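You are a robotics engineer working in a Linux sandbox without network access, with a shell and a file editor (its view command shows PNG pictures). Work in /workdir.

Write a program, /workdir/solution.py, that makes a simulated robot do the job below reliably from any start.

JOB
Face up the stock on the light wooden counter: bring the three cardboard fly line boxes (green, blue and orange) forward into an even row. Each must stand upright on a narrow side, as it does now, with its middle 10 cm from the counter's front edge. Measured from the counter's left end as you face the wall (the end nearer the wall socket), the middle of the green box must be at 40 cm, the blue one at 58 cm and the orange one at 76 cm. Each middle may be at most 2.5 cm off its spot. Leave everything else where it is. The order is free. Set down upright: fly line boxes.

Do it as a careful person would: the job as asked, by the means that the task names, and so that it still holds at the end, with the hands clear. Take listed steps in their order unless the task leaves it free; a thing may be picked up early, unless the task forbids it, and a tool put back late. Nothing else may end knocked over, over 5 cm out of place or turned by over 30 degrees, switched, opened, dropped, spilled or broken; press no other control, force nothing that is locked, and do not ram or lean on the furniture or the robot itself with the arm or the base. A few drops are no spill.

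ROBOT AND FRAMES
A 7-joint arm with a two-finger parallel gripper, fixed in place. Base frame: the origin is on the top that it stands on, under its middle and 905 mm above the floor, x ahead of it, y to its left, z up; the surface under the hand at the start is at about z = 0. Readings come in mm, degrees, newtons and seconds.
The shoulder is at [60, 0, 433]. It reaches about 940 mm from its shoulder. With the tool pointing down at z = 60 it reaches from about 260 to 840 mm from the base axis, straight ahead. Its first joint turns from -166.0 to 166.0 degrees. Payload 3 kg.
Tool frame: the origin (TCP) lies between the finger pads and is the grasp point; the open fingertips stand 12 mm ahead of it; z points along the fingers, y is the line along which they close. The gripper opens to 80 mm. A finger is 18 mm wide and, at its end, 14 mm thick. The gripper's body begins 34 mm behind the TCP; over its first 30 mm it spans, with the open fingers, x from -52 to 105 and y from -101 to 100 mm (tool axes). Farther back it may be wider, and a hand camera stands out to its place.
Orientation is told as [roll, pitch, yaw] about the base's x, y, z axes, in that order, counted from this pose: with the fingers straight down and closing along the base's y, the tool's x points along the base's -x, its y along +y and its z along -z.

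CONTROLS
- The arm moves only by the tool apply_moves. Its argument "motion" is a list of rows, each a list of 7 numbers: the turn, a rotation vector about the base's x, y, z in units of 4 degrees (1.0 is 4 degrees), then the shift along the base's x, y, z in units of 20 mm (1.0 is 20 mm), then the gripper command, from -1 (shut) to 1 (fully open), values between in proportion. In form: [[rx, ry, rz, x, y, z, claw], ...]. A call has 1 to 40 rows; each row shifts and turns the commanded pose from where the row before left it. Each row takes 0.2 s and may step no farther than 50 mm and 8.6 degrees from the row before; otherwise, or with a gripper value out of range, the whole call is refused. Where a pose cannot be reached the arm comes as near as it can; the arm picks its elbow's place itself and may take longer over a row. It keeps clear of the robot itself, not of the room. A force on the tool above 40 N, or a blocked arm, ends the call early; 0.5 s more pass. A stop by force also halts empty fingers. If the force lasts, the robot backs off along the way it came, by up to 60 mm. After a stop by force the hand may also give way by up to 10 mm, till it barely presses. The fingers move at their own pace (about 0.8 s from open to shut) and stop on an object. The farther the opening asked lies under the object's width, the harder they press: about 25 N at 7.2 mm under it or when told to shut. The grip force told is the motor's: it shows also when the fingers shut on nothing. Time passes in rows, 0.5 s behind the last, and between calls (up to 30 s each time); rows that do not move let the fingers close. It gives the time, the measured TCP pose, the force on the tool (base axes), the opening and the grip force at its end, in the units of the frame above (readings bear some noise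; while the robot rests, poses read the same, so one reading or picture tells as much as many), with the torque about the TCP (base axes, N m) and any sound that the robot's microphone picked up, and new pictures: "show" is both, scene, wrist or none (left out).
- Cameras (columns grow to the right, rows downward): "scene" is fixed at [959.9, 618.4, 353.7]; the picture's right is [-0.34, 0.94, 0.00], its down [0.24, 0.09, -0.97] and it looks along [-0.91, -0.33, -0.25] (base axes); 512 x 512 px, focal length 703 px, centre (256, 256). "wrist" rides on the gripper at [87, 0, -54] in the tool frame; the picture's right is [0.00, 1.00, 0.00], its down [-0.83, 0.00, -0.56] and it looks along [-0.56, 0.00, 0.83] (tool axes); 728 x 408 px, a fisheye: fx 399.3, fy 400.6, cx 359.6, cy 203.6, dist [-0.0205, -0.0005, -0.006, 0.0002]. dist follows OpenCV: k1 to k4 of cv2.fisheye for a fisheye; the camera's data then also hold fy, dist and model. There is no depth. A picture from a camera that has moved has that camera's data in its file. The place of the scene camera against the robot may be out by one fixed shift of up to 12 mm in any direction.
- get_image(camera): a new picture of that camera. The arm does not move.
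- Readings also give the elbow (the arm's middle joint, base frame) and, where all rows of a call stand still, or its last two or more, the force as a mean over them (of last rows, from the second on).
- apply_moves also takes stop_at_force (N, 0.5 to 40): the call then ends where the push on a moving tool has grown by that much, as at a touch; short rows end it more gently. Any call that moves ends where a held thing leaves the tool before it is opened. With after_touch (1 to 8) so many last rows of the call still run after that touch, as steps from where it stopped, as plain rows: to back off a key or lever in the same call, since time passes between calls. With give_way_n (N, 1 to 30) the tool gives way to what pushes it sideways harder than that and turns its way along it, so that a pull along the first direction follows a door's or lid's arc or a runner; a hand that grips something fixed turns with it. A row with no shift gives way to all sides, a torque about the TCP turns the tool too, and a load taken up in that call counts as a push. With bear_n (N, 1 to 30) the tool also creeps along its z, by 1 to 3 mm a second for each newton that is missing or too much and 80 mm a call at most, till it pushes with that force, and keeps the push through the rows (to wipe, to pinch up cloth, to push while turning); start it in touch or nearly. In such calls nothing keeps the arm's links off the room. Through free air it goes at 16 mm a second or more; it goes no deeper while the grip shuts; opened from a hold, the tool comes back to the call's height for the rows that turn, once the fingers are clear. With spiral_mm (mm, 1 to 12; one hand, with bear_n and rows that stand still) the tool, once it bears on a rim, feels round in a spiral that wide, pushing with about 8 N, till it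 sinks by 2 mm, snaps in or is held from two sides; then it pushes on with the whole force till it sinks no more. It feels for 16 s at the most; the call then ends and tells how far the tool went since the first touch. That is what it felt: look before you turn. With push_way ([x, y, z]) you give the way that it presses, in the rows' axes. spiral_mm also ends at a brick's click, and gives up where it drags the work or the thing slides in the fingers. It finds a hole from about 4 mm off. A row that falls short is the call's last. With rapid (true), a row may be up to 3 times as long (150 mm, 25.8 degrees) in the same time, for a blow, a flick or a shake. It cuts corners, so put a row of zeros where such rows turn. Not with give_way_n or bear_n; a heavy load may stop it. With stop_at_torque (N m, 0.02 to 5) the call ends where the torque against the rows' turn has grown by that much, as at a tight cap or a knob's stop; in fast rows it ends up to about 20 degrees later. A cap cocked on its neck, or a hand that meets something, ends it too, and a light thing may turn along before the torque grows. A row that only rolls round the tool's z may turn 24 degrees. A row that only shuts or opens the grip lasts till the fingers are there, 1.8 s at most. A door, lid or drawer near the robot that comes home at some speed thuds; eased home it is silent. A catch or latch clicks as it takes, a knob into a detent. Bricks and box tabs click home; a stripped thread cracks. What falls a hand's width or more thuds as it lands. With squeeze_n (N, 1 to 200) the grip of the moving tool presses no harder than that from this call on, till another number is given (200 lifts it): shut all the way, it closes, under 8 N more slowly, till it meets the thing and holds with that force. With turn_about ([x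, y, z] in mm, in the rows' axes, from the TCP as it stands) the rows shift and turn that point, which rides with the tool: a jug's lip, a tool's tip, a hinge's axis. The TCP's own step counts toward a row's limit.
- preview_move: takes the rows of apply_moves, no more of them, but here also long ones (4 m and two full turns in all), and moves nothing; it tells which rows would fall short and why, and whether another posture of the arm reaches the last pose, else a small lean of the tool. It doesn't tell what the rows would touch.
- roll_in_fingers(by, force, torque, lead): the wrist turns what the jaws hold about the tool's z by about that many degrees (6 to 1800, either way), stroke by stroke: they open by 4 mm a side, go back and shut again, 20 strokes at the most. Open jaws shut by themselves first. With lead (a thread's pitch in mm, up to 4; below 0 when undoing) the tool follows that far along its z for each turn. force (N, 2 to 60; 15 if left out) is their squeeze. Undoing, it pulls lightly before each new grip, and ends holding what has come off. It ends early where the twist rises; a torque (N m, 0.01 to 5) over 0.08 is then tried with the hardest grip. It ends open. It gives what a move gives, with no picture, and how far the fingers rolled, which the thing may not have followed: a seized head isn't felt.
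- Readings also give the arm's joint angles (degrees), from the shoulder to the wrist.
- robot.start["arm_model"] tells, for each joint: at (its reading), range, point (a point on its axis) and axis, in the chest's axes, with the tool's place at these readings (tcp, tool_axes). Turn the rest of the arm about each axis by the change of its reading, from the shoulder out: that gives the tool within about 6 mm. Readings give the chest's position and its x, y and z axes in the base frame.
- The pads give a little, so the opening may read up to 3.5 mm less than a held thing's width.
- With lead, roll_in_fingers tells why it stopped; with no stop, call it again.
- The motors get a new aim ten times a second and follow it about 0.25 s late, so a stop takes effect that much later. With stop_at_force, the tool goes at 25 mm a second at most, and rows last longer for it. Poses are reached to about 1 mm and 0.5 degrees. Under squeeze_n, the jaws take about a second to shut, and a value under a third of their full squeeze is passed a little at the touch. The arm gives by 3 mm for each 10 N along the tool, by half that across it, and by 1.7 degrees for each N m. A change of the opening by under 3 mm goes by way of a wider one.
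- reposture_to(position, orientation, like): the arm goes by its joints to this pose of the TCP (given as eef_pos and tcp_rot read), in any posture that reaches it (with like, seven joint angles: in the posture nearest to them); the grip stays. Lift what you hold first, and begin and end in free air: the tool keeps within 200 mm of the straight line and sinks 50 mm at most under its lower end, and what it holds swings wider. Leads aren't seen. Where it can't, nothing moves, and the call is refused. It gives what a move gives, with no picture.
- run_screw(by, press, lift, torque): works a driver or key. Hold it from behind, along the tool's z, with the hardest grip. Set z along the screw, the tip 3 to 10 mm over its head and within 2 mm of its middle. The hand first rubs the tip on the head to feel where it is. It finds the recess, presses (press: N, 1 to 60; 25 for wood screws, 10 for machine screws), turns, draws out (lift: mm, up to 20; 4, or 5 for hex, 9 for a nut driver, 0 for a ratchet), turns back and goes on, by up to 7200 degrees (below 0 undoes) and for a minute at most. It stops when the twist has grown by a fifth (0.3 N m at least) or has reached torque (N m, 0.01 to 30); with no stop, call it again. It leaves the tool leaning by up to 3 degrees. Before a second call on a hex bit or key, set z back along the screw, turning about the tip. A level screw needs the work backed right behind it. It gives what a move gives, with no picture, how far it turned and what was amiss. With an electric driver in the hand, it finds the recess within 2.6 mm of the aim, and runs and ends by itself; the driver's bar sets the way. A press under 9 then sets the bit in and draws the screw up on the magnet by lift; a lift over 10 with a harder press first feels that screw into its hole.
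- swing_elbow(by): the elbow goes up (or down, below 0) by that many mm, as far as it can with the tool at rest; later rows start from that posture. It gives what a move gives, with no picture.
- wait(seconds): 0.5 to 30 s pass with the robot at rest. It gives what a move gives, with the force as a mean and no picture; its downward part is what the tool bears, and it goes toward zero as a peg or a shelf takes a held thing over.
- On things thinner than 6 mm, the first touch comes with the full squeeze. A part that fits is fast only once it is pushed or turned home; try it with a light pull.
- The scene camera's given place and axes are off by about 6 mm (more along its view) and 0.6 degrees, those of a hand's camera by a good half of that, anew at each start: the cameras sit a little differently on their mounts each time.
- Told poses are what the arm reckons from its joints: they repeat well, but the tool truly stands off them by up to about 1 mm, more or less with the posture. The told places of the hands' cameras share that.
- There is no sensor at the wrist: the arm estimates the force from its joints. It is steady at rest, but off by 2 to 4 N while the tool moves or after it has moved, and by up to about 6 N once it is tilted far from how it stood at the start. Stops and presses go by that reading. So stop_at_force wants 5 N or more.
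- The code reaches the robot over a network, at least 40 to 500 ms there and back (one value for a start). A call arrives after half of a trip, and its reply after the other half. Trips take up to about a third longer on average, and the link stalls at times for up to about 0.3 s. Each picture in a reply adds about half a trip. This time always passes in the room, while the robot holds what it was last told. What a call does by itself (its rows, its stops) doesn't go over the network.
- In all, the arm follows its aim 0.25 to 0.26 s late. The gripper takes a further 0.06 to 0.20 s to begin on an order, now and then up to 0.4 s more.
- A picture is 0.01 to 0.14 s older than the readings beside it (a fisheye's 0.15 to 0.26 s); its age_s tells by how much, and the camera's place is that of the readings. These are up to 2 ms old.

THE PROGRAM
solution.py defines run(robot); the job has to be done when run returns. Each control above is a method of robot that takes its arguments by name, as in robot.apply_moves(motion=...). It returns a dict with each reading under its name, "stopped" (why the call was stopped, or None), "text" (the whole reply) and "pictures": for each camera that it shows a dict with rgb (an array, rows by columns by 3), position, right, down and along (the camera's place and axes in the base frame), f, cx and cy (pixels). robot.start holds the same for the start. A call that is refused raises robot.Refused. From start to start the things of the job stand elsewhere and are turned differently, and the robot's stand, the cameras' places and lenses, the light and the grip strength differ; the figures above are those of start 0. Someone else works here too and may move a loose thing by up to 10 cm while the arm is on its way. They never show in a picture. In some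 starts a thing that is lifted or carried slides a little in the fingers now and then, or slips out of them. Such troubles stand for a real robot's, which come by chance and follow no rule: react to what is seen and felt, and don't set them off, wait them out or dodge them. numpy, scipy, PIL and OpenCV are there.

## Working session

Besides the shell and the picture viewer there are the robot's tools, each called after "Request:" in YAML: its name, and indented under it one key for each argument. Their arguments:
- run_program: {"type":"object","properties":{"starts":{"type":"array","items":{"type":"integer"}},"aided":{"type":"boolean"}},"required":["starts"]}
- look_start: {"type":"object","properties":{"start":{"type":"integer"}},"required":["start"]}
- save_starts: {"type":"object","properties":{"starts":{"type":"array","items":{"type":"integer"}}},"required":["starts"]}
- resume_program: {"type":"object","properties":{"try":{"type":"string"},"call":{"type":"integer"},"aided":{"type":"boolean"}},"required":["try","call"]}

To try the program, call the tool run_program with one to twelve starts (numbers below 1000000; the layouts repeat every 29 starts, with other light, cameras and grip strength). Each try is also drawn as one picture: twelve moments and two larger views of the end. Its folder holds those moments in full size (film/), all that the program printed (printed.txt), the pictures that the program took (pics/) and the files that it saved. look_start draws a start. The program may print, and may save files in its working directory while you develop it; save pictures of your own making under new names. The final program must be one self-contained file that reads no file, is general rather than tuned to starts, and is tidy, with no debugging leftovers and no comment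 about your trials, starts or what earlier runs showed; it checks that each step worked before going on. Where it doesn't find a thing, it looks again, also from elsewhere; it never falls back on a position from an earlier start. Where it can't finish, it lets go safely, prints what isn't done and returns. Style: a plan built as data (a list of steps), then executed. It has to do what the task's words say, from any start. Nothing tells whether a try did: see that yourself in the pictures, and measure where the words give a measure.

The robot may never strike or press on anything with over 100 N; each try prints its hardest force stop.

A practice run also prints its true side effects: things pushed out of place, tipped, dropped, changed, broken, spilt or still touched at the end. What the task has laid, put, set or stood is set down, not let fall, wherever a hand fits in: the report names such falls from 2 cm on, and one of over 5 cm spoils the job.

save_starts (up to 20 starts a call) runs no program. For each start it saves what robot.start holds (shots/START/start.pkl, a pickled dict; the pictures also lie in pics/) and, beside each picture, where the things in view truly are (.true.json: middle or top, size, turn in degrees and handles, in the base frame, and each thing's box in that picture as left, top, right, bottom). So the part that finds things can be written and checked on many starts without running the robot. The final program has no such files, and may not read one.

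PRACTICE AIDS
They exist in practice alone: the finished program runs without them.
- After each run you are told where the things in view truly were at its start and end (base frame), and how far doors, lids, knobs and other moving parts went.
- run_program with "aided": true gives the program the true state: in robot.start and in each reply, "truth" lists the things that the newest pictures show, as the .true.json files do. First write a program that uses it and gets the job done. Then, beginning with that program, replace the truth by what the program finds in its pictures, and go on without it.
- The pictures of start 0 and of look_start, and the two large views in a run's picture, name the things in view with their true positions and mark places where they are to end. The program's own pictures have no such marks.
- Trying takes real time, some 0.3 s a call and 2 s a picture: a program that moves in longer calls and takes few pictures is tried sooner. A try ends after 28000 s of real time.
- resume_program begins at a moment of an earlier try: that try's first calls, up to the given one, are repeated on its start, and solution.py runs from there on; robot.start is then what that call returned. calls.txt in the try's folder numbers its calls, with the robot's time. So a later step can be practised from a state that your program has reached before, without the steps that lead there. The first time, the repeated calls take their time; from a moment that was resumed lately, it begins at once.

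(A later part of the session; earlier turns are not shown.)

Request:
resume_program:
  try: "019_start1023"
  call: 31

```text
start 1023: the program ran to its end; ended at 187 s after 88 calls; force stops 0; side effects: none; picture: runs/020_start1023/film.png
truly, at the start (base frame, mm): WF 5 fly line box middle [371.0, 236.0, 63.0], turned 135.0 degrees; rigging counter top [396.0, 170.0, 0.0], turned 135.0 degrees; WF 6 fly line box middle [527.0, 388.0, 63.0], turned 135.0 degrees; WF 7 fly line box middle [627.0, 545.0, 63.0], turned 135.0 degrees; streamer fly middle [453.0, 164.0, 5.0], turned -119.0 degrees; streamer fly middle [464.0, 125.0, 5.0], turned -131.0 degrees; streamer fly middle [475.0, 85.0, 5.0], turned -143.0 degrees; streamer fly middle [485.0, 46.0, 5.0], turned -155.0 degrees; notched rod rest middle [696.0, 201.0, 58.0], turned 135.0 degrees; tippet spool middle [619.0, 37.0, 6.0], turned -121.0 degrees; tippet spool middle [670.0, 93.0, 6.0], turned -104.0 degrees; tippet spool middle [569.0, -19.0, 6.0], turned -138.0 degrees; tippet spool middle [519.0, -75.0, 6.0], turned -155.0 degrees; ferrule wax tin middle [731.0, 307.0, 8.0], turned -135.0 degrees; felt dauber middle [696.0, 399.0, 27.0], turned 135.0 degrees; rod turner plug middle [897.0, 206.0, 175.0], turned -135.0 degrees
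truly, at the end (base frame, mm): WF 5 fly line box middle [270.0, 311.0, 63.0], turned 135.0 degrees; rigging counter top [396.0, 170.0, 0.0], turned 135.0 degrees; WF 6 fly line box middle [396.0, 438.0, 63.0], turned 135.0 degrees; WF 7 fly line box middle [525.0, 565.0, 63.0], turned 135.0 degrees; streamer fly middle [453.0, 164.0, 5.0], turned -119.0 degrees; streamer fly middle [464.0, 125.0, 5.0], turned -131.0 degrees; streamer fly middle [475.0, 85.0, 5.0], turned -143.0 degrees
truly, parts that move: first chuck thumbscrew turns from 0 (shut) to 3600 (open) degrees: 0 at the start, 0 to 0 on the way, 0 at the end; turner chuck turns from 0 (shut) to 360 (open) degrees: 0 at the start, 0 to 0 on the way, 0 at the end; third chuck thumbscrew turns from 0 (shut) to 3600 (open) degrees: -0 at the start, -0 to -0 on the way, -0 at the end; third thumbscrew shank slides from 0 (shut) to 10 (open) mm: -0 at the start, -0 to -0 on the way, -0 at the end; rod turner switch slides from 0 (shut) to 16 (open) mm: -0 at the start, -0 to -0 on the way, -0 at the end; second chuck thumbscrew turns from 0 (shut) to 3600 (open) degrees: -0 at the start, -0 to -0 on the way, -0 at the end
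Setback: the blue box slid in the fingers.
Done: the green box stands 2 mm from its spot.
Done: the blue box stands 2 mm from its spot.
Done: the orange box stands 1 mm from its spot.
```

```bash
cd /workdir && d=$(ls -d runs/*start1023 | tail -1); grep -A12 -m1 "^approach \['green" $d/log.txt | cut -c1-140; echo 'FAR=760.0' >> solution.py
```

```text
approach ['green'] 72.1 [636.8, 608.8, 205.2] 79.9 [33, 66, 25, 56, -30, 45, -76]
     track 6 green own 0.2 [ 1. 46.] 1.0
     track 7 green held inf [ 0.22 27.  ] 0.96
grasp ['green', [20.0, 0.0]] 84.8 [634.9, 607.2, 105.1] 35.1 [36, 80, 23, 44, -30, 43, -78]
lift [15.0] 87.1 [635.0, 606.6, 119.6] 34.6 [35, 77, 23, 49, -30, 41, -77]
carry [[567.1, 599.2, 134.5]] 89.0 [566.6, 599.2, 120.1] 34.6 [38, 74, 24, 49, -26, 61, -76]
     track 8 green held 2.9 [ 0.81 26.  ] 1.0
check_hold [] 89.0 [566.6, 599.2, 120.1] 34.6 [38, 74, 24, 49, -26, 61, -76]
carry [[525.4, 564.4, 134.9]] 91.1 [525.7, 564.4, 119.8] 34.6 [32, 61, 24, 76, -28, 49, -70]
set_down [] 94.9 [526.7, 564.9, 104.5] 60.5 [33, 63, 24, 74, -28, 49, -71]
withdraw [] 98.2 [526.5, 564.8, 204.5] 60.5 [31, 52, 27, 79, -26, 55, -71]
     track 9 green own 1.7 [ 1. 42.] 1.0
confirm ['green', [400.0, 100.0]] 98.2 [526.5, 564.8, 204.5] 60.5 [31, 52, 27, 79, -26, 55, -71]
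```

Request:
resume_program:
  try: "019_start1023"
  call: 31

```text
start 1023: the program ran to its end; ended at 218 s after 107 calls; force stops 0; side effects: none; picture: runs/021_start1023/film.png
truly, at the start (base frame, mm): WF 5 fly line box middle [371.0, 236.0, 63.0], turned 135.0 degrees; rigging counter top [396.0, 170.0, 0.0], turned 135.0 degrees; WF 6 fly line box middle [527.0, 388.0, 63.0], turned 135.0 degrees; WF 7 fly line box middle [627.0, 545.0, 63.0], turned 135.0 degrees; streamer fly middle [453.0, 164.0, 5.0], turned -119.0 degrees; streamer fly middle [464.0, 125.0, 5.0], turned -131.0 degrees; streamer fly middle [475.0, 85.0, 5.0], turned -143.0 degrees; streamer fly middle [485.0, 46.0, 5.0], turned -155.0 degrees; notched rod rest middle [696.0, 201.0, 58.0], turned 135.0 degrees; tippet spool middle [619.0, 37.0, 6.0], turned -121.0 degrees; tippet spool middle [670.0, 93.0, 6.0], turned -104.0 degrees; tippet spool middle [569.0, -19.0, 6.0], turned -138.0 degrees; tippet spool middle [519.0, -75.0, 6.0], turned -155.0 degrees; ferrule wax tin middle [731.0, 307.0, 8.0], turned -135.0 degrees; felt dauber middle [696.0, 399.0, 27.0], turned 135.0 degrees; rod turner plug middle [897.0, 206.0, 175.0], turned -135.0 degrees
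truly, at the end (base frame, mm): WF 5 fly line box middle [269.0, 310.0, 63.0], turned 135.0 degrees; rigging counter top [396.0, 170.0, 0.0], turned 135.0 degrees; WF 6 fly line box middle [397.0, 438.0, 63.0], turned 135.0 degrees; WF 7 fly line box middle [523.0, 564.0, 63.0], turned 135.0 degrees; streamer fly middle [453.0, 164.0, 5.0], turned -119.0 degrees; streamer fly middle [464.0, 125.0, 5.0], turned -131.0 degrees; streamer fly middle [475.0, 85.0, 5.0], turned -143.0 degrees
truly, parts that move: first chuck thumbscrew turns from 0 (shut) to 3600 (open) degrees: 0 at the start, 0 to 0 on the way, 0 at the end; third chuck thumbscrew turns from 0 (shut) to 3600 (open) degrees: -0 at the start, -0 to -0 on the way, -0 at the end; turner chuck turns from 0 (shut) to 360 (open) degrees: 0 at the start, 0 to 0 on the way, 0 at the end; third thumbscrew shank slides from 0 (shut) to 10 (open) mm: -0 at the start, -0 to -0 on the way, -0 at the end; rod turner switch slides from 0 (shut) to 16 (open) mm: -0 at the start, -0 to -0 on the way, -0 at the end; second chuck thumbscrew turns from 0 (shut) to 3600 (open) degrees: -0 at the start, -0 to -0 on the way, -0 at the end
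Setback: the blue box slid in the fingers.
Setback: the orange box slid in the fingers.
Done: the green box stands 1 mm from its spot.
Done: the blue box stands 2 mm from its spot.
Done: the orange box stands 1 mm from its spot.
```

```bash
cd /workdir && d=$(ls -d runs/*start1023 | tail -1); grep -A12 -m1 "^approach \['green" $d/log.txt | cut -c1-140; cat dev/p1.py dev/p2.py > solution.py
```

```text
approach ['green'] 72.5 [636.7, 607.0, 204.9] 79.9 [31, 63, 24, 65, -34, 34, -72]
     track 6 green own 0.2 [ 1. 33.] 1.0
     track 7 green held inf [ 0.17 18.  ] 0.91
grasp ['green', [20.0, 0.0]] 85.4 [634.1, 607.0, 104.9] 34.6 [33, 76, 22, 56, -34, 29, -73]
lift [15.0] 87.2 [634.0, 607.0, 120.6] 34.6 [33, 73, 22, 58, -34, 29, -73]
carry [[550.9, 580.2, 134.6]] 89.3 [551.3, 579.5, 120.5] 34.6 [34, 67, 25, 64, -28, 54, -73]
     track 8 green held 3.5 [ 0.82 28.  ] 1.0
check_hold [] 89.3 [551.3, 579.5, 120.5] 34.6 [34, 67, 25, 64, -28, 54, -73]
carry [[524.6, 563.6, 134.9]] 90.9 [524.1, 563.7, 120.3] 34.6 [32, 61, 25, 76, -29, 50, -70]
set_down [] 94.6 [524.3, 564.7, 106.4] 61.3 [32, 63, 25, 75, -30, 49, -70]
withdraw [] 97.8 [524.2, 563.8, 205.5] 61.3 [30, 52, 28, 79, -27, 56, -71]
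     track 9 green own 0.8 [ 1. 42.] 1.0
confirm ['green', [400.0, 100.0]] 97.8 [524.2, 563.8, 205.5] 61.3 [30, 52, 28, 79, -27, 56, -71]
```

```bash
cd /workdir && sed -n 1,50p solution.py; echo ...; sed -n '/-- planning/,$p' solution.py; awk 'length>120{print FILENAME": "FNR": "length}' solution.py
```

```text
"""Bring three fly line boxes forward into an even row on the counter.

The hand camera surveys the counter. Its edges, the boxes and the camera's own seat on its
mount are fitted to the pictures together. From that a plan is built as a list of steps and
executed. Every step checks its result; after a setback the hand lets go, looks again and
plans anew. Units are mm, degrees and newtons.
"""
from collections import namedtuple
from itertools import combinations, product

import cv2
import numpy as np
from scipy.optimize import least_squares
from scipy.spatial.transform import Rotation

# The job: distances of each box's middle from the counter's left end and front edge.
SPOTS = {"green": (400.0, 100.0), "blue": (580.0, 100.0), "orange": (760.0, 100.0)}
TOLERANCE = 25.0
GOOD_ENOUGH = 10.0
WAITING_SPOTS = [(490.0, 100.0), (670.0, 100.0), (310.0, 100.0)]  # for a box whose own spot is taken
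LENGTH, THICKNESS, HEIGHT = 125.0, 35.0, 125.0

# Weights on log(R, G, B) relative to the wood, and the range over which they mean "this colour".
TINTS = {
    "green": ((-0.55, 1.0, -0.45), 0.06, 0.14),
    "blue": ((0.3, -1.3, 1.0), 0.2, 0.55),
    "orange": ((1.3, -1.0, -0.3), 0.08, 0.3),
}
GRAZING = 0.27  # a printed face, seen at less than this sine, mirrors the wood and loses its own colour

# The hand. For each depth of the grasp point under a box's top: a finger's thickness at that top.
FINGER_THICKNESS = {20.0: 26.0, 12.0: 20.0, 6.0: 14.5}
FINGER_WIDTH = 18.0
SQUEEZE = 14.0  # holds a box without crushing its card
LIFT = 15.0
NUDGE, NUDGE_DEPTH = 45.0, 20.0
HOVER = 205.0
ABOVE_TOP = HEIGHT + 22.0
BASE_AXIS = np.array([60.0, 0.0, 0.0])
NEAR = 335.0  # nearer to the base axis the elbow runs out of bend
FAR = 785.0  # farther from it the hand has to lean outward
REACH_PER_DEGREE, MOST_LEAN = 3.0, 24.0

UP = np.array([0.0, 0.0, 1.0])
TOOL_DOWN = np.diag([-1.0, 1.0, -1.0])


class Setback(Exception):
    """A step did not work out."""

...
# ---------------------------------------------------------------- planning

Step = namedtuple("Step", "action args", defaults=[()])
Grip = namedtuple("Grip", "depth offset")
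Route = namedtuple("Route", "height poses")
Move = namedtuple("Move", "cost steps result")


def rectangle(half_x, half_y, middle=(0.0, 0.0)):
    corners = np.array([(1, 1, 0), (-1, 1, 0), (-1, -1, 0), (1, -1, 0), (1, 1, 0)]) * (half_x, half_y, 0)
    return np.linspace(corners[:-1], corners[1:], 60).reshape(-1, 3) + (*middle, 0)


FOOTPRINT = rectangle(LENGTH / 2, THICKNESS / 2)


def wrapped(angle):
    """The angle, by half turns, within 90 degrees of zero."""
    return (angle + 90) % 180 - 90


def within(place, nearest, farthest=np.inf):
    """The closest place on the counter's level whose distance from the base axis is in that range."""
    outward = (place - BASE_AXIS) * (1, 1, 0)
    radius = np.linalg.norm(outward)
    return BASE_AXIS + outward * np.clip(radius, nearest, farthest) / radius


def miss(counter, box, spot):
    return np.linalg.norm(counter.to_own(box.place)[:2] - spot)


def all_but(box, boxes):
    return [other for other in boxes.values() if other is not box]


def finger_play(box, others, grip):
    """The room on either side of a finger that stands midway between the box and its neighbour."""
    gap = 100.0
    for other in others:
        points = box.to_own(other.to_base(FOOTPRINT))
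        beside = np.abs(points[:, 0] - grip.offset) < FINGER_WIDTH / 2 + 4
        gap = np.min(np.abs(points[beside, 1]) - THICKNESS / 2, initial=gap)
    return min((gap - FINGER_THICKNESS[grip.depth]) / 2, 13.0)


def choose_grip(box, others):
    """A grip with room for the fingers, as deep and as near to the middle as may be, or None."""
    plays = {Grip(depth, offset): min(finger_play(box, others, Grip(depth, offset + error)) for error in (-3, 3))
             for depth in FINGER_THICKNESS for offset in np.linspace(-56, 56, 15)}
    return max((grip for grip, play in plays.items() if play > 3), default=None,
               key=lambda grip: 10 * min(plays[grip], 5) + 0.3 * grip.depth - 0.45 * abs(grip.offset))


def clearance(shape, poses, others):
    """The least distance between the other boxes and a shape that moves through the poses (x, y, yaw)."""
    poses = np.array(poses)
    swept = np.vstack([shape @ turned(yaw).T + (x, y, 0)
                       for x, y, yaw in np.linspace(poses[:-1], poses[1:], 20).reshape(-1, 3)])
    return min([(np.abs(other.to_own(swept)) - other.HALF)[:, :2].max(1).min() for other in others], default=np.inf)


def is_free(shape, poses, others):
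    """Whether a way keeps its distance from the other boxes, or at least gets no tighter than it begins."""
    return clearance(shape, poses, others) >= min(10, clearance(shape, poses[:1] * 2, others) - 2)


def choose_route(counter, box, grip, others, spot):
    """How high to lift the box and the poses (x, y, yaw) to carry it through, or None.

    It comes straight forward, away from the small things at the back, and then goes along the
    front, just clear of the counter. Only where no such way is free does it go over the others.
    """
    def corner_at(x, y, yaw):
        return np.array([*within(counter.to_base((x, y, 0)), NEAR, FAR)[:2], yaw])

    fingers = rectangle(FINGER_WIDTH / 2, THICKNESS / 2 + FINGER_THICKNESS[grip.depth], (grip.offset, 0))
    shape = np.vstack([FOOTPRINT, fingers])
    (x, y, _), (spot_x, spot_y) = counter.to_own(box.place), spot
    square = box.yaw + wrapped(counter.yaw - 90 - box.yaw)
    start, goal = box.pose[:3], np.array([*counter.to_base((*spot, 0))[:2], square])
    if clearance(shape, [goal, goal], others) < 10:
        return None
    for lane, yaw in product(spot_y + np.array([0, -25, -50, 50, 140]), (square, box.yaw)):
        poses = [start]
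        for corner in (corner_at(x, lane, box.yaw), corner_at(spot_x, lane, yaw)):
            if min(np.linalg.norm(corner - poses[-1]), np.linalg.norm(corner - goal)) > 12:
                poses.append(corner)
        if is_free(shape, poses + [goal], others):
            return Route(min(LIFT, grip.depth + 3), poses[1:] + [goal])
    return Route(HEIGHT + 2 * LIFT, [goal])


def plan_carry(counter, box, others, grip, spot):
    """The move that carries a box to a spot, or None."""
    route = choose_route(counter, box, grip, others, spot)
    if not route:
        return None
    *corners, goal = route.poses
    steps = [Step("approach", (box.colour,)), Step("grasp", (box.colour, grip)), Step("lift", (route.height,))]
    for corner in corners:
        steps += [Step("carry", (corner,)), Step("check_hold")]
    steps += [Step("carry", (goal,)), Step("set_down"), Step("withdraw"), Step("confirm", (box.colour, spot))]
    cost = 1000 * (route.height > LIFT) + 600 * (spot in WAITING_SPOTS) + 0.2 * abs(grip.offset) - grip.depth
    return Move(cost, steps, Box(box.colour, goal, goal[2]))


def plan_nudge(counter, box, others, way, aside):
    """The move that pushes a hemmed-in box along its length until its end can be gripped, or None."""
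    pushed = box.shifted(way * NUDGE)
    poses, grip, spot = [box.pose[:3], pushed.pose[:3]], choose_grip(pushed, others), counter.to_own(pushed.place)[:2]
    fingers = rectangle(FINGER_WIDTH, FINGER_THICKNESS[NUDGE_DEPTH], (-way * (LENGTH / 2 + FINGER_WIDTH), aside))
    play = clearance(fingers, poses, others)
    in_bounds = 45 < spot[1] < max(counter.to_own(box.place)[1], 250)
    if not (grip and play > 1 and in_bounds and is_free(FOOTPRINT, poses, others)):
        return None
    steps = [Step("approach", (box.colour,)), Step("nudge", (box.colour, way, aside)), Step("withdraw"),
             Step("confirm", (box.colour, spot))]
    return Move(300 + abs(grip.offset) - 10 * way - min(play, 5), steps, pushed)


def possible_moves(counter, box, others):
    """The moves that bring a box on; none if it stands square on its spot."""
    if miss(counter, box, SPOTS[box.colour]) <= GOOD_ENOUGH and abs(wrapped(counter.yaw - 90 - box.yaw)) <= 10:
        return []
    grip = choose_grip(box, others)
    if not grip:
        moves = [plan_nudge(counter, box, others, way, aside) for way in (1, -1) for aside in (0.0, 10.0, -10.0)]
    elif any(miss(counter, box, spot) < TOLERANCE for spot in WAITING_SPOTS):
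        moves = [plan_carry(counter, box, others, grip, SPOTS[box.colour])]
    else:
        moves = [plan_carry(counter, box, others, grip, spot) for spot in (SPOTS[box.colour], *WAITING_SPOTS)]
    return [move for move in moves if move]


def make_plan(counter, boxes, failures):
    """The steps that bring to its spot every box that is not there yet, the easiest move first."""
    boxes, plan = dict(boxes), []
    for _ in range(3 * len(boxes)):  # a box is pushed free, made to wait and placed, at the most
        moves = [move for box in boxes.values() for move in possible_moves(counter, box, all_but(box, boxes))]
        if not moves:
            break
        move = min(moves, key=lambda move: move.cost + 50 * failures[move.result.colour])
        plan += move.steps
        boxes[move.result.colour] = move.result
    return plan


# ---------------------------------------------------------------- the arm

class Arm:
    def __init__(self, robot):
        self.robot, self.reading = robot, robot.start
        self.claw = 1.0
        self.mount = np.zeros(6)

    @property
    def place(self):
        return np.array(self.reading["eef_pos"], float)

    @property
    def turn(self):
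        return Rotation.from_euler("xyz", self.reading["tcp_rot"], degrees=True).as_matrix()

    @property
    def yaw(self):
        return self.reading["tcp_rot"][2]

    @property
    def holds_box(self):
        return abs(self.reading["width"] - THICKNESS) < 5

    def move(self, place, turn, pace=40.0, **options):
        """Go straight toward the pose, `pace` mm a row. Tells whether the hand got there."""
        for _ in range(4):
            shift = place - self.place
            twist = Rotation.from_matrix(turn @ self.turn.T).as_rotvec(degrees=True)
            count = 1 + int(max(np.linalg.norm(shift) / pace, np.linalg.norm(twist) / min(7.0, pace / 3)))
            rows = [[*(twist / count / 4), *(shift / count / 20), self.claw]] * min(count, 39)
            self.reading = self.robot.apply_moves(motion=rows + [[0.0] * 6 + [self.claw]], **options)
            if self.reading["stopped"]:
                return False
            if np.linalg.norm(place - self.place) < 3 and np.abs(turn - self.turn).max() < 0.03:
                return True
        return False

    def reach(self, place, yaw, pace, **options):
        """Move with the fingers pointing down."""
        return self.move(place, pointing_down(place, yaw), pace, **options)

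    def travel(self, place, turn):
        """Go to a pose in free air, by way of another posture if need be."""
        if abs(self.reading["joint angles"][2]) > 45:  # keep the elbow over the base, away from the stand
            self.reading = self.robot.swing_elbow(by=150)
        if not self.move(place, turn) and not self.reading["stopped"]:
            bearing = np.degrees(np.arctan2(place[1], place[0] - BASE_AXIS[0]))
            roll, pitch, yaw = Rotation.from_matrix(turn).as_euler("xyz", degrees=True)
            self.reading = self.robot.reposture_to(
                position=[*place[:2], max(place[2], 300.0)], orientation=[roll, pitch, yaw],
                like=[bearing, 0, 0, 130, 0, 45, (bearing - yaw + 225) % 360 - 225])
            self.move(place, turn)
        if np.linalg.norm(place - self.place) > 10:
            raise Setback(f"the hand did not get to {np.round(place)}")

    def open_to(self, width):
        self.claw = float(np.clip(width / 40 - 1, -1, 1))
        self.reading = self.robot.apply_moves(motion=[[0.0] * 6 + [self.claw]] * 2, squeeze_n=SQUEEZE)

    def look(self):
        picture = self.robot.get_image(camera="wrist")["pictures"]["wrist"]
        return View(picture, self.mount, self.place, self.turn @ TOOL_DOWN, self.reading["width"])


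def pointing_down(place, yaw):
    """The hand's turn at a place: straight down, or leaning outward as far as the reach needs."""
    outward = (place - BASE_AXIS) * (1, 1, 0)
    radius = np.linalg.norm(outward)
    lean = np.clip((radius - FAR) / REACH_PER_DEGREE, 0.0, MOST_LEAN)
    return Rotation.from_rotvec(np.cross(outward / radius, UP) * lean, degrees=True).as_matrix() @ turned(yaw)


# ---------------------------------------------------------------- the steps

Hold = namedtuple("Hold", "box grip level")


class Job:
    """What is known of the counter and the boxes, and the actions that steps can name."""

    HEADINGS = (18, 45, 0, 70)
    # Where to look for boxes from: the place in the counter's frame, the turn and the lean.
    STATIONS = [((450, 250, 400), -90, 22), ((680, 250, 400), -90, 22), ((740, 220, 500), -180, 15),
                ((580, 160, 420), -90, 22), ((580, 320, 420), -90, 25), ((430, 150, 380), -90, 22),
                ((690, 130, 420), -90, 22)]

    def __init__(self, robot):
        self.arm = Arm(robot)
        self.counter = self.wood = self.hold = self.busy_with = None
        self.survey, self.boxes = [], {}
        self.failures = dict.fromkeys(SPOTS, 0)
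        self.bumps = dict.fromkeys(SPOTS, 0)

    def execute(self, plan):
        for step in plan:
            getattr(self, step.action)(*step.args)

    def look_from(self, counter, place, yaw, lean):
        self.arm.travel(counter.to_base(place), turned(counter.yaw + yaw, lean))
        return self.arm.look()

    def track(self, view, box, held=False):
        """Refit a box to one picture. Gives how far it moved: infinite if gone, None if out of sight."""
        boxes, before = self.boxes.values(), box.place
        if support([view], box, boxes)[1] < 10:
            return None
        seen = refitted(view, box, boxes, held)
        if not shown([view], seen, boxes, self.wood, 0.5):
            return np.inf
        box.pose = seen.pose
        return np.linalg.norm(box.place - before)

    def watch_others(self, view, box):
        for other in all_but(box, self.boxes):
            if contradicts(view, other, self.boxes.values()):
                raise Setback(f"the {other.colour} box is no longer where it was")

    def sight(self, box, leeway=10):
        """Look at a box from above and correct its pose; it and the others must not have moved."""
        view = self.arm.look()
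        moved = self.track(view, box)
        if moved is None or moved > leeway:
            raise Setback(f"the {box.colour} box is not where it was expected")
        self.watch_others(view, box)

    def find_counter(self):
        if self.counter:
            return
        arm = self.arm
        arm.move(np.array([*arm.place[:2], max(arm.place[2], 380.0)]), arm.turn)
        for heading in self.HEADINGS:
            arm.travel(BASE_AXIS + 340 * direction(heading) + 500 * UP, turned(heading, 8))
            views = [arm.look()]
            edge = find_front_edge(views[0], heading)
            if not edge:
                continue
            along, front = edge
            arm.travel(560 * direction(along) + (front - 220) * direction(along + 90) + 500 * UP, turned(along))
            views.append(arm.look())
            counter = find_left_end(views[1], along, front)
            if not counter:
                continue
            views.append(self.look_from(counter, (440, 140, 350), -180, 0))
            fit(views, [counter], [], (24, 12, 6, 4), calibrate=True)
            if min(support([view], counter, [])[0] for view in views[1:]) > 0.7:
                self.counter, self.wood, self.survey = counter, wood_colour(views, counter), views
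                return
            arm.mount[:] = 0
        raise Setback("the counter's front edge and left end were not found")

    def find_boxes(self):
        """Find the boxes anew, from as many places as it takes."""
        survey, self.survey, self.busy_with = self.survey, [], None
        views, self.boxes = survey + [self.look_from(self.counter, *self.STATIONS[0])], {}
        for station in self.STATIONS[1:]:
            views.append(self.look_from(self.counter, *station))
            known = {**self.boxes, **find_upright_boxes(views, self.counter, self.wood, bool(survey))}.values()
            self.boxes = {box.colour: box for box in known if not contradicts(views[-1], box, known)}
            if len(self.boxes) == len(SPOTS):
                break
            views, survey = views[-2:], []
        for box in self.boxes.values():
            box.pose[2] = self.counter.yaw - 90 + wrapped(box.yaw - self.counter.yaw + 90)

    def approach(self, colour):
        box, self.busy_with = self.boxes[colour], colour
        self.arm.travel(within(box.place, NEAR) + HOVER * UP, pointing_down(box.place, box.yaw))
        self.sight(box)

    def grasp(self, colour, grip):
        arm, box = self.arm, self.boxes[colour]
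        aside = (0.0, 2.5, -2.5)[self.bumps[colour] % 3]

        def point(z):
            return box.to_base((grip.offset, aside, z - HEIGHT / 2))

        play = finger_play(box, all_but(box, self.boxes), grip)
        if play < 1:
            raise Setback(f"there is no room for the fingers beside the {colour} box")
        arm.open_to(THICKNESS + 2 * play)
        if not arm.reach(point(ABOVE_TOP), box.yaw, pace=20):
            raise Setback(f"the hand did not get over the {colour} box")
        self.sight(box)
        arm.reach(point(ABOVE_TOP - 5), box.yaw, pace=5)
        if not arm.reach(point(HEIGHT - grip.depth), box.yaw, pace=5, stop_at_force=8):
            self.bumps[colour] += 1
            raise Setback(f"the fingers did not get down beside the {colour} box")
        arm.open_to(0)
        self.hold = Hold(box, grip, arm.place[2])
        if not arm.holds_box:
            raise Setback(f"the fingers did not close on the {colour} box")
        self.track(arm.look(), box, held=True)

    def nudge(self, colour, way, aside):
        """Push a box along its length with the shut fingers."""
        arm, box = self.arm, self.boxes[colour]
        low, touch = HEIGHT - NUDGE_DEPTH, -(LENGTH + FINGER_WIDTH) / 2
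        arm.open_to(0)
        for advance, z in ((-8, ABOVE_TOP), (-8, low), (NUDGE, low), (NUDGE - 8, low)):
            place = box.to_base((way * (touch + advance), aside, z - HEIGHT / 2))
            if not arm.reach(place, box.yaw, pace=5, stop_at_force=12):
                raise Setback(f"the hand was held up while pushing the {colour} box")
        self.boxes[colour] = box.shifted(way * NUDGE)

    def shift_held(self, place, yaw, pace):
        """Move the hand, and with it the held box."""
        arm, box = self.arm, self.hold.box
        in_hand = (box.place - arm.place) @ turned(arm.yaw)
        arrived = arm.reach(place, yaw, pace)
        box.pose[[0, 1, 3]], box.pose[2] = arm.place + turned(arm.yaw) @ in_hand, yaw
        if not arm.holds_box:
            raise Setback(f"the {box.colour} box slipped out of the fingers")
        if not arrived:
            raise Setback(f"the hand was held up with the {box.colour} box")

    def lift(self, height):
        self.shift_held(self.arm.place + height * UP, self.arm.yaw, pace=8)

    def carry(self, pose):
        place = np.array([*pose[:2], self.arm.place[2]]) + self.hold.grip.offset * direction(pose[2])
        self.shift_held(place, pose[2], pace=16)

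    def check_hold(self):
        box, view = self.hold.box, self.arm.look()
        self.watch_others(view, box)
        if (self.track(view, box, held=True) or 0) > 6:
            raise Setback(f"the {box.colour} box slid in the fingers")

    def set_down(self):
        """Lower what is held until the counter bears it, and open the fingers."""
        arm = self.arm
        if self.hold and arm.reading["width"] > 10:
            box, grip, level = self.hold
            place, yaw = np.array([*arm.place[:2], level - 4]), arm.yaw
            for force in (6, 8):
                arm.reach(place, yaw, pace=3, stop_at_force=force)
                if arm.place[2] < level + 3:
                    break
            box.pose[3:] = HEIGHT / 2, 0
            arm.open_to(THICKNESS + 2 * max(finger_play(box, all_but(box, self.boxes), grip), 3))
        self.hold = None

    def withdraw(self):
        """Rise straight out from among the boxes, then open the hand."""
        arm = self.arm
        if arm.place[2] < ABOVE_TOP:
            arm.move(np.array([*arm.place[:2], ABOVE_TOP + 3]), arm.turn, pace=12)
        if arm.place[2] < ABOVE_TOP - 6:
            raise Setback("the hand did not come clear of the boxes")
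        if arm.place[2] < HOVER - 5:
            arm.move(within(arm.place, NEAR) + HOVER * UP, arm.turn, pace=20)
        arm.claw = 1.0

    def confirm(self, colour, spot):
        self.sight(self.boxes[colour], TOLERANCE)
        if miss(self.counter, self.boxes[colour], spot) > GOOD_ENOUGH:
            raise Setback(f"the {colour} box stands off its spot")

    def report(self):
        for colour, spot in SPOTS.items():
            if colour not in self.boxes:
                print(f"Not done: the {colour} box was not found standing on the counter.")
                continue
            off = miss(self.counter, self.boxes[colour], spot)
            print(f"{'Done' if off <= TOLERANCE else 'Not done'}: the {colour} box stands {off:.0f} mm from its spot.")


TAKE_STOCK = [Step("set_down"), Step("withdraw"), Step("find_counter"), Step("find_boxes")]
ROUNDS = 12


def run(robot):
    job = Job(robot)
    for rounds_left in range(ROUNDS, -1, -1):
        try:
            job.execute(TAKE_STOCK)
            plan = make_plan(job.counter, job.boxes, job.failures)
            if not plan or not rounds_left:
                break
            job.execute(plan)
        except (Setback, robot.Refused) as trouble:
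            print(f"Setback: {trouble}.")
            if job.busy_with:
                job.failures[job.busy_with] += 1
    job.report()
solution.py: 380: 121
```

```bash
cd /workdir && wc -l solution.py && sed -n 1,470p solution.py
```

```text
819 solution.py
"""Bring three fly line boxes forward into an even row on the counter.

The hand camera surveys the counter. Its edges, the boxes and the camera's own seat on its
mount are fitted to the pictures together. From that a plan is built as a list of steps and
executed. Every step checks its result; after a setback the hand lets go, looks again and
plans anew. Units are mm, degrees and newtons.
"""
from collections import namedtuple
from itertools import combinations, product

import cv2
import numpy as np
from scipy.optimize import least_squares
from scipy.spatial.transform import Rotation

# The job: distances of each box's middle from the counter's left end and front edge.
SPOTS = {"green": (400.0, 100.0), "blue": (580.0, 100.0), "orange": (760.0, 100.0)}
TOLERANCE = 25.0
GOOD_ENOUGH = 10.0
WAITING_SPOTS = [(490.0, 100.0), (670.0, 100.0), (310.0, 100.0)]  # for a box whose own spot is taken
LENGTH, THICKNESS, HEIGHT = 125.0, 35.0, 125.0

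# Weights on log(R, G, B) relative to the wood, and the range over which they mean "this colour".
TINTS = {
    "green": ((-0.55, 1.0, -0.45), 0.06, 0.14),
    "blue": ((0.3, -1.3, 1.0), 0.2, 0.55),
    "orange": ((1.3, -1.0, -0.3), 0.08, 0.3),
}
GRAZING = 0.27  # a printed face, seen at less than this sine, mirrors the wood and loses its own colour

# The hand. For each depth of the grasp point under a box's top: a finger's thickness at that top.
FINGER_THICKNESS = {20.0: 26.0, 12.0: 20.0, 6.0: 14.5}
FINGER_WIDTH = 18.0
SQUEEZE = 14.0  # holds a box without crushing its card
LIFT = 15.0
NUDGE, NUDGE_DEPTH = 45.0, 20.0
HOVER = 205.0
ABOVE_TOP = HEIGHT + 22.0
BASE_AXIS = np.array([60.0, 0.0, 0.0])
NEAR = 335.0  # nearer to the base axis the elbow runs out of bend
FAR = 785.0  # farther from it the hand has to lean outward
REACH_PER_DEGREE, MOST_LEAN = 3.0, 24.0

UP = np.array([0.0, 0.0, 1.0])
TOOL_DOWN = np.diag([-1.0, 1.0, -1.0])


class Setback(Exception):
    """A step did not work out."""


# ---------------------------------------------------------------- geometry

def direction(angle):
    return np.array([np.cos(np.radians(angle)), np.sin(np.radians(angle)), 0.0])


def turned(yaw, pitch=0.0):
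    return Rotation.from_euler("yz", [pitch, yaw], degrees=True).as_matrix()


def ramp(value, low, high):
    return np.clip((value - low) / (high - low), 0.0, 1.0)


def edge_pieces(start, end, normal_a, normal_b, length):
    """An edge cut into pieces, each as (middle, span, normals of the two faces that meet there)."""
    start, span = np.array(start, float), np.subtract(end, start)
    count = max(2, round(np.linalg.norm(span) / length))
    return [(start + span * (i + 0.5) / count, span / count, normal_a, normal_b) for i in range(count)]


class Body:
    """A rigid thing with straight edges. Its pose is (x, y, yaw, z, pitch)."""

    colour = None

    def __init__(self, place, yaw, pieces):
        self.pose = np.array([place[0], place[1], yaw, place[2], 0.0])
        self.pieces = np.array(pieces, float)

    @property
    def place(self):
        return self.pose[[0, 1, 3]]

    @property
    def yaw(self):
        return self.pose[2]

    @property
    def axes(self):
        return turned(self.pose[2], self.pose[4])

    def to_base(self, points):
        return np.asarray(points) @ self.axes.T + self.place

    def to_own(self, points):
        return (np.asarray(points) - self.place) @ self.axes


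class Counter(Body):
    """Own frame: x is the distance from the left end, y the distance from the front edge."""

    def __init__(self, corner, yaw):
        front = edge_pieces((10, 0, 0), (850, 0, 0), UP, (0, -1, 0), 30)
        left = edge_pieces((0, 10, 0), (0, 370, 0), UP, (-1, 0, 0), 20)
        super().__init__(corner, yaw, front + left)


class Box(Body):
    """Own frame: x runs along the box and y across it; the origin is its middle."""

    HALF = np.array([LENGTH, THICKNESS, HEIGHT]) / 2

    def __init__(self, colour, place, yaw):
        pieces = []
        for (a, b), sign_a, sign_b in product(combinations(np.eye(3)[::-1], 2), (1, -1), (1, -1)):
            middle, half = (sign_a * a + sign_b * b) * self.HALF, (1 - a - b) * (self.HALF - 2)
            pieces += edge_pieces(middle - half, middle + half, sign_a * a, sign_b * b, 12)
        super().__init__((place[0], place[1], HEIGHT / 2), yaw, pieces)
        self.colour = colour

    def shifted(self, along):
        """A copy that is moved along the box's length."""
        box = Box(self.colour, self.to_base((along, 0, 0)), self.yaw)
        box.pose[3:] = self.pose[3:]
        return box

    def hides(self, eye, points):
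        """Which of the points lie behind this box, seen from the eye."""
        origin = self.to_own(eye)
        rays = self.to_own(points) - origin + 1e-9
        crossings = np.array([(sign * (self.HALF + 3) - origin) / rays for sign in (1, -1)])
        enter, leave = crossings.min(0).max(-1), crossings.max(0).min(-1)
        return (enter < leave) & (enter < 1) & (leave > 0)


# ---------------------------------------------------------------- seeing

class View:
    """One picture of the hand camera. All views share the mount's correction (shift, turn)."""

    def __init__(self, picture, mount, tool_place, tool_axes, opening):
        self.picture, self.mount = picture, mount
        self.told_axes = np.array([picture["right"], picture["down"], picture["along"]], float).T
        self.rgb = cv2.GaussianBlur(np.asarray(picture["rgb"], np.float32), (0, 0), 0.8) + 8
        self.clear = np.ones(self.rgb.shape[:2], np.float32)
        sections = [(15, -4, 17), (-8, -4, 18), (-22, 0, 30), (-36, 0, 32)]
        for side, pair in product((1, -1), zip(sections, sections[1:])):
            finger = np.array([(x, side * (opening / 2 + y), z) for z, *ys in pair for y in ys for x in (-13, 13)])
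            outline = self.project(finger @ tool_axes.T + tool_place).astype(np.int32)
            cv2.fillConvexPoly(self.clear, cv2.convexHull(outline), 0)

    @property
    def eye(self):
        return self.picture["position"] + self.told_axes @ self.mount[:3]

    def project(self, points):
        lens = self.picture
        rays = (points - self.eye) @ self.told_axes @ Rotation.from_rotvec(self.mount[3:], degrees=True).as_matrix()
        radius = np.hypot(rays[..., 0], rays[..., 1]) + 1e-9
        angle = np.minimum(np.arctan2(radius, rays[..., 2]), 1.5)
        bent = angle * np.polyval([*lens["dist"][::-1], 1.0], angle ** 2)
        return rays[..., :2] * (bent / radius)[..., None] * (lens["f"], lens["fy"]) + (lens["cx"], lens["cy"])

    def sample(self, pixels):
        """Colours at the pixels, and whether each lies in the picture and beside the fingers."""
        grid = (pixels - 0.5).astype(np.float32).reshape(-1, *pixels.shape[-2:])
        rgb = cv2.remap(self.rgb, grid, None, cv2.INTER_LINEAR, borderMode=cv2.BORDER_REPLICATE)
        seen = cv2.remap(self.clear, grid, None, cv2.INTER_LINEAR) > 0.99
        return rgb.reshape(*pixels.shape[:-1], 3), seen.reshape(pixels.shape[:-1])

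    def at(self, points):
        return self.sample(self.project(points))


def grid_of(xs, ys, z=0.0):
    x, y = np.meshgrid(xs, ys)
    return np.stack([x, y, np.full(x.shape, z)], -1)


def tint(rgb, colour):
    return np.log(rgb) @ TINTS[colour][0]


def best_drop(view, outward, offsets, stretch):
    """The line on the counter's level, square to `outward`, beyond which it gets darker all along.

    Returns the share of the line that shows this, and the line's distance from the origin.
    """
    rgb, seen = view.at(grid_of(offsets, stretch) @ turned(outward).T)
    light = np.log(rgb.sum(-1))
    seen = seen[:, :-4] & seen[:, 4:]
    drop = np.clip((light[:, :-4] - light[:, 4:]) / 0.2, -1, 1) * seen
    share = drop.sum(0) / np.maximum(seen.sum(0), 0.5 * len(stretch))
    share = np.convolve(share, np.ones(3) / 3, "same")
    return share.max(), offsets[share.argmax() + 2]


def find_front_edge(view, heading):
    """The heading toward the counter's left end and the front edge's distance, or None."""
    offsets, stretch = np.arange(0.0, 500.0, 4.0), -np.arange(250.0, 1000.0, 10.0)
    share, offset, angle = max((*best_drop(view, angle + 90, offsets, stretch), angle)
                               for angle in np.arange(heading - 75, heading + 75, 0.5))
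    return (angle, offset) if share > 0.6 else None


def find_left_end(view, heading, front):
    """The counter, placed by where it ends along the heading, or None."""
    share, end = best_drop(view, heading, np.arange(700.0, 1600.0, 4.0), front - np.arange(15.0, 370.0, 5.0))
    if share < 0.6:
        return None
    return Counter(end * direction(heading) + front * direction(heading + 90), heading + 180)


def wood_colour(views, counter):
    points = counter.to_base(grid_of(np.arange(50.0, 850.0, 10.0), np.arange(30.0, 400.0, 10.0)))
    rgb = np.vstack([rgb[seen] for rgb, seen in (view.at(points) for view in views)])
    return np.median(rgb / rgb[:, :1], axis=0)


def colour_seen(views, points, colour, boxes, wood):
    """For each point: the summed likeness to the colour, and the number of views that show it."""
    total = count = 0
    for view in views:
        rgb, seen = view.at(points)
        for box in boxes:
            if box.colour != colour:
                seen &= ~box.hides(view.eye, points)
        total = total + ramp(tint(rgb / wood, colour), *TINTS[colour][1:]) * seen
        count = count + seen
    return total, count


def guess_boxes(views, counter, colour, boxes, wood):
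    """Rough poses of the upright boxes that the views show best filled with the colour."""
    cell = 4.0
    xs, ys, yaws = np.arange(0.0, 1060.0, cell), np.arange(-80.0, 520.0, cell), np.arange(0, 180, 5)
    fill = 1.0
    for z, weight in ((8.0, 0.25), (45.0, 0.2), (85.0, 0.2), (HEIGHT - 2, 0.35)):
        total, count = colour_seen(views, counter.to_base(grid_of(xs, ys, z)), colour, boxes, wood)
        fill = fill * cv2.blur((total + 0.1) / (count + 0.5), (3, 3)) ** weight
    patch = grid_of(np.arange(-20, 21) * cell, np.arange(-20, 21) * cell)
    scores = np.zeros((len(yaws), *fill.shape))
    for layer, yaw in zip(scores, yaws):
        beyond = (np.abs(patch @ turned(yaw)) - Box.HALF)[..., :2].max(-1)
        inside, rim = beyond < 0, (beyond > 2) & (beyond < 14)
        layer[20:-20, 20:-20] = cv2.filter2D(fill, -1, inside / inside.sum() - 0.8 * rim / rim.sum())[20:-20, 20:-20]
    for _ in range(4):
        turn, row, column = np.unravel_index(scores.argmax(), scores.shape)
        yield Box(colour, counter.to_base((xs[column], ys[row], 0)), counter.yaw + yaws[turn])
        scores[:, row - 10:row + 11, column - 10:column + 11] = 0


Match = namedtuple("Match", "view body points pixels normals sought")


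def match_edges(view, body, boxes, reach):
    """Seek each visible piece of the body's edges in the picture, up to `reach` pixels away."""
    middle = body.to_base(body.pieces[:, 0])
    span, normal_a, normal_b = (body.pieces[:, i] @ body.axes.T for i in (1, 2, 3))
    sight = (view.eye - middle) / np.linalg.norm(view.eye - middle, axis=1, keepdims=True)
    facing_a, facing_b = (sight * normal_a).sum(1), (sight * normal_b).sum(1)
    on_outline, on_top = facing_a * facing_b < 0, normal_a[:, 2] > 0.7
    printed_a, printed_b = np.abs(body.pieces[:, 2:, 1]).T
    usable = (on_outline | on_top) & ((facing_a > GRAZING * printed_a) | (facing_b > GRAZING * printed_b))
    for box in boxes:
        if box.colour != body.colour:
            usable &= ~box.hides(view.eye, middle)

    along = view.project(middle[:, None] + span[:, None] * np.linspace(-0.4, 0.4, 5)[:, None])
    pixels, normals = along[:, 2], (along[:, 4] - along[:, 0])[:, ::-1] * (1, -1)
    usable &= np.linalg.norm(normals, axis=1) > 2
    outward = view.project(middle + np.where(facing_a[:, None] > 0, normal_b, normal_a)) - pixels
    normals *= (np.sign((normals * outward).sum(1)) / (np.linalg.norm(normals, axis=1) + 1e-9))[:, None]
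    offsets = np.arange(-reach - 3, reach + 4)
    rgb, seen = view.sample(along[:, :, None] + normals[:, None, None] * offsets[:, None])
    profile, seen = np.median(rgb, axis=1), seen.all(1)
    inner, outer, seen = profile[:, :-6], profile[:, 6:], seen[:, :-6] & seen[:, 6:]
    usable &= seen[:, reach]

    # A top is lighter than what lies beyond its edge; at a box's outline its colour ends.
    step = ramp(np.log(inner.sum(-1) / outer.sum(-1)), 0.04, 0.3)
    if body.colour:
        tint_step = ramp(tint(inner / outer, body.colour) / TINTS[body.colour][2], 0.15, 1.0)
        step = np.maximum(tint_step, step * ~on_outline[:, None])
    slope = np.linalg.norm(profile[:, 3:-1] - profile[:, 1:-3], axis=-1)
    before, here, after = slope[:, :-2], slope[:, 1:-1], slope[:, 2:]
    score = step * np.sqrt(here) * seen * (here > before) * (here >= after) * np.exp(-(offsets[3:-3] / reach) ** 2)
    rows = np.flatnonzero(usable & (score.max(1) > 0.1))
    peak = (rows, score[rows].argmax(1))
    shift = peak[1] - reach + 0.5 * (before[peak] - after[peak]) / (before[peak] + after[peak] - 2 * here[peak])
    found = pixels[rows] + normals[rows] * shift[:, None]
    return Match(view, body, body.pieces[rows, 0], found, normals[rows], usable.sum())


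def misfit(match):
    """Pixels between the model's edges and the edges that were found."""
    return ((match.view.project(match.body.to_base(match.points)) - match.pixels) * match.normals).sum(1)


def fit(views, bodies, boxes, reaches, held=False, calibrate=False):
    """Move the bodies, and with `calibrate` the camera's mount, until their edges match the views."""
    spread = [30.0, 30.0, 15.0] + [20.0, 5.0] * held
    unknowns = [(body.pose[:len(spread)], spread) for body in bodies]
    if calibrate:
        unknowns.append((views[0].mount, [3.0] * 3 + [0.4] * 3))
    first = np.concatenate([values for values, _ in unknowns])
    spreads = np.concatenate([spread for _, spread in unknowns])

    def residuals(change, matches, scale):
        moved = first + change * spreads
        for values, _ in unknowns:
            values[:], moved = moved[:len(values)], moved[len(values):]
        errors = np.concatenate([misfit(match) for match in matches]) / scale
        return np.concatenate([np.sign(errors) * np.sqrt(np.log1p(errors ** 2)), 0.5 * change])

    change = np.zeros(len(first))
    for reach in reaches:
        evidence = ([match_edges(view, body, boxes, reach) for view in views for body in bodies], reach / 4)
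        change = least_squares(residuals, change, args=evidence, max_nfev=20).x
        residuals(change, *evidence)


def support(views, body, boxes):
    """The share of the body's visible edge pieces that lie where they should, and their number."""
    matches = [match_edges(view, body, boxes, 6) for view in views]
    sought = sum(match.sought for match in matches)
    return sum((np.abs(misfit(match)) < 2.5).sum() for match in matches) / max(sought, 1), sought


def filled(views, box, boxes, wood):
    """How much of what the views show of the box has its colour."""
    points = box.to_base([grid_of(np.linspace(-55, 55, 12), (-10.0, 0.0, 10.0), z) for z in (-50.0, 0.0, 30.0, 60.0)])
    total, count = colour_seen(views, points, box.colour, boxes, wood)
    return total.sum() / max(count.sum(), 1)


def shown(views, box, boxes, wood, share):
    """Whether the views show the box in its pose, with at least that share of its edges."""
    return support(views, box, boxes)[0] > share and filled(views, box, boxes, wood) > 0.15


def refitted(view, box, boxes, held=False):
    """The box as one picture shows it. Its long edges fit all along it, so it is sought there too."""
    probes = [box.shifted(along) for along in (0, -35, 35)]
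    for probe in probes:
        fit([view], [probe], boxes, (20, 12, 6, 4), held=held)
    return max(probes, key=lambda probe: support([view], probe, boxes)[0]
               - 0.002 * np.linalg.norm(probe.place - box.place))


def contradicts(view, box, boxes):
    """Whether a picture shows that a box is not where it is thought to be."""
    if support([view], box, boxes)[1] < 20:
        return False
    probe = box.shifted(0)
    fit([view], [probe], boxes, (12, 6, 4))
    return support([view], probe, boxes)[0] < 0.5 or np.linalg.norm(probe.place - box.place) > 10


def likeliest_box(views, counter, colour, boxes, wood):
    guesses = list(guess_boxes(views, counter, colour, boxes, wood))
    for box in guesses:
        fit(views, [box], boxes, (16, 10, 6, 4))
    return max(guesses, key=lambda box: support(views, box, boxes)[0] + 0.3 * filled(views, box, boxes, wood))


def find_upright_boxes(views, counter, wood, calibrate):
    """The boxes that the views show standing upright, by colour.

    The second pass knows what the boxes hide of each other and, with `calibrate`, how the camera sits.
    """
    found = {}
    boxes = found.values()
    for share in (0.5, 0.65):
        for colour in SPOTS:
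            if colour not in found or not shown(views, found[colour], boxes, wood, 0.8):
                found[colour] = likeliest_box(views, counter, colour, boxes, wood)
        standing = [box for box in boxes if shown(views, box, boxes, wood, share) and support(views, box, boxes)[1] > 40]
        if calibrate:
            fit(views, [counter, *standing], standing, (10, 6, 4), calibrate=True)
    return {box.colour: box for box in standing}


# ---------------------------------------------------------------- planning

Step = namedtuple("Step", "action args", defaults=[()])
Grip = namedtuple("Grip", "depth offset")
Route = namedtuple("Route", "height poses")
Move = namedtuple("Move", "cost steps result")


def rectangle(half_x, half_y, middle=(0.0, 0.0)):
    corners = np.array([(1, 1, 0), (-1, 1, 0), (-1, -1, 0), (1, -1, 0), (1, 1, 0)]) * (half_x, half_y, 0)
    return np.linspace(corners[:-1], corners[1:], 60).reshape(-1, 3) + (*middle, 0)


FOOTPRINT = rectangle(LENGTH / 2, THICKNESS / 2)


def wrapped(angle):
    """The angle, by half turns, within 90 degrees of zero."""
    return (angle + 90) % 180 - 90


def within(place, nearest, farthest=np.inf):
    """The closest place on the counter's level whose distance from the base axis is in that range."""
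    outward = (place - BASE_AXIS) * (1, 1, 0)
    radius = np.linalg.norm(outward)
    return BASE_AXIS + outward * np.clip(radius, nearest, farthest) / radius


def miss(counter, box, spot):
    return np.linalg.norm(counter.to_own(box.place)[:2] - spot)


def all_but(box, boxes):
    return [other for other in boxes.values() if other is not box]


def finger_play(box, others, grip):
    """The room on either side of a finger that stands midway between the box and its neighbour."""
    gap = 100.0
    for other in others:
        points = box.to_own(other.to_base(FOOTPRINT))
        beside = np.abs(points[:, 0] - grip.offset) < FINGER_WIDTH / 2 + 4
        gap = np.min(np.abs(points[beside, 1]) - THICKNESS / 2, initial=gap)
    return min((gap - FINGER_THICKNESS[grip.depth]) / 2, 13.0)


def choose_grip(box, others):
    """A grip with room for the fingers, as deep and as near to the middle as may be, or None."""
    plays = {Grip(depth, offset): min(finger_play(box, others, Grip(depth, offset + error)) for error in (-3, 3))
             for depth in FINGER_THICKNESS for offset in np.linspace(-56, 56, 15)}
    return max((grip for grip, play in plays.items() if play > 3), default=None,
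               key=lambda grip: 10 * min(plays[grip], 5) + 0.3 * grip.depth - 0.45 * abs(grip.offset))


def clearance(shape, poses, others):
    """The least distance between the other boxes and a shape that moves through the poses (x, y, yaw)."""
    poses = np.array(poses)
    swept = np.vstack([shape @ turned(yaw).T + (x, y, 0)
                       for x, y, yaw in np.linspace(poses[:-1], poses[1:], 20).reshape(-1, 3)])
    return min([(np.abs(other.to_own(swept)) - other.HALF)[:, :2].max(1).min() for other in others], default=np.inf)


def is_free(shape, poses, others):
    """Whether a way keeps its distance from the other boxes, or at least gets no tighter than it begins."""
    return clearance(shape, poses, others) >= min(10, clearance(shape, poses[:1] * 2, others) - 2)


def choose_route(counter, box, grip, others, spot):
    """How high to lift the box and the poses (x, y, yaw) to carry it through, or None.

    It comes straight forward, away from the small things at the back, and then goes along the
    front, just clear of the counter. Only where no such way is free does it go over the others.
    """
    def corner_at(x, y, yaw):
        return np.array([*within(counter.to_base((x, y, 0)), NEAR, FAR)[:2], yaw])

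    fingers = rectangle(FINGER_WIDTH / 2, THICKNESS / 2 + FINGER_THICKNESS[grip.depth], (grip.offset, 0))
    shape = np.vstack([FOOTPRINT, fingers])
    (x, y, _), (spot_x, spot_y) = counter.to_own(box.place), spot
    square = box.yaw + wrapped(counter.yaw - 90 - box.yaw)
    start, goal = box.pose[:3], np.array([*counter.to_base((*spot, 0))[:2], square])
    if clearance(shape, [goal, goal], others) < 10:
        return None
    for lane, yaw in product(spot_y + np.array([0, -25, -50, 50, 140]), (square, box.yaw)):
        poses = [start]
```

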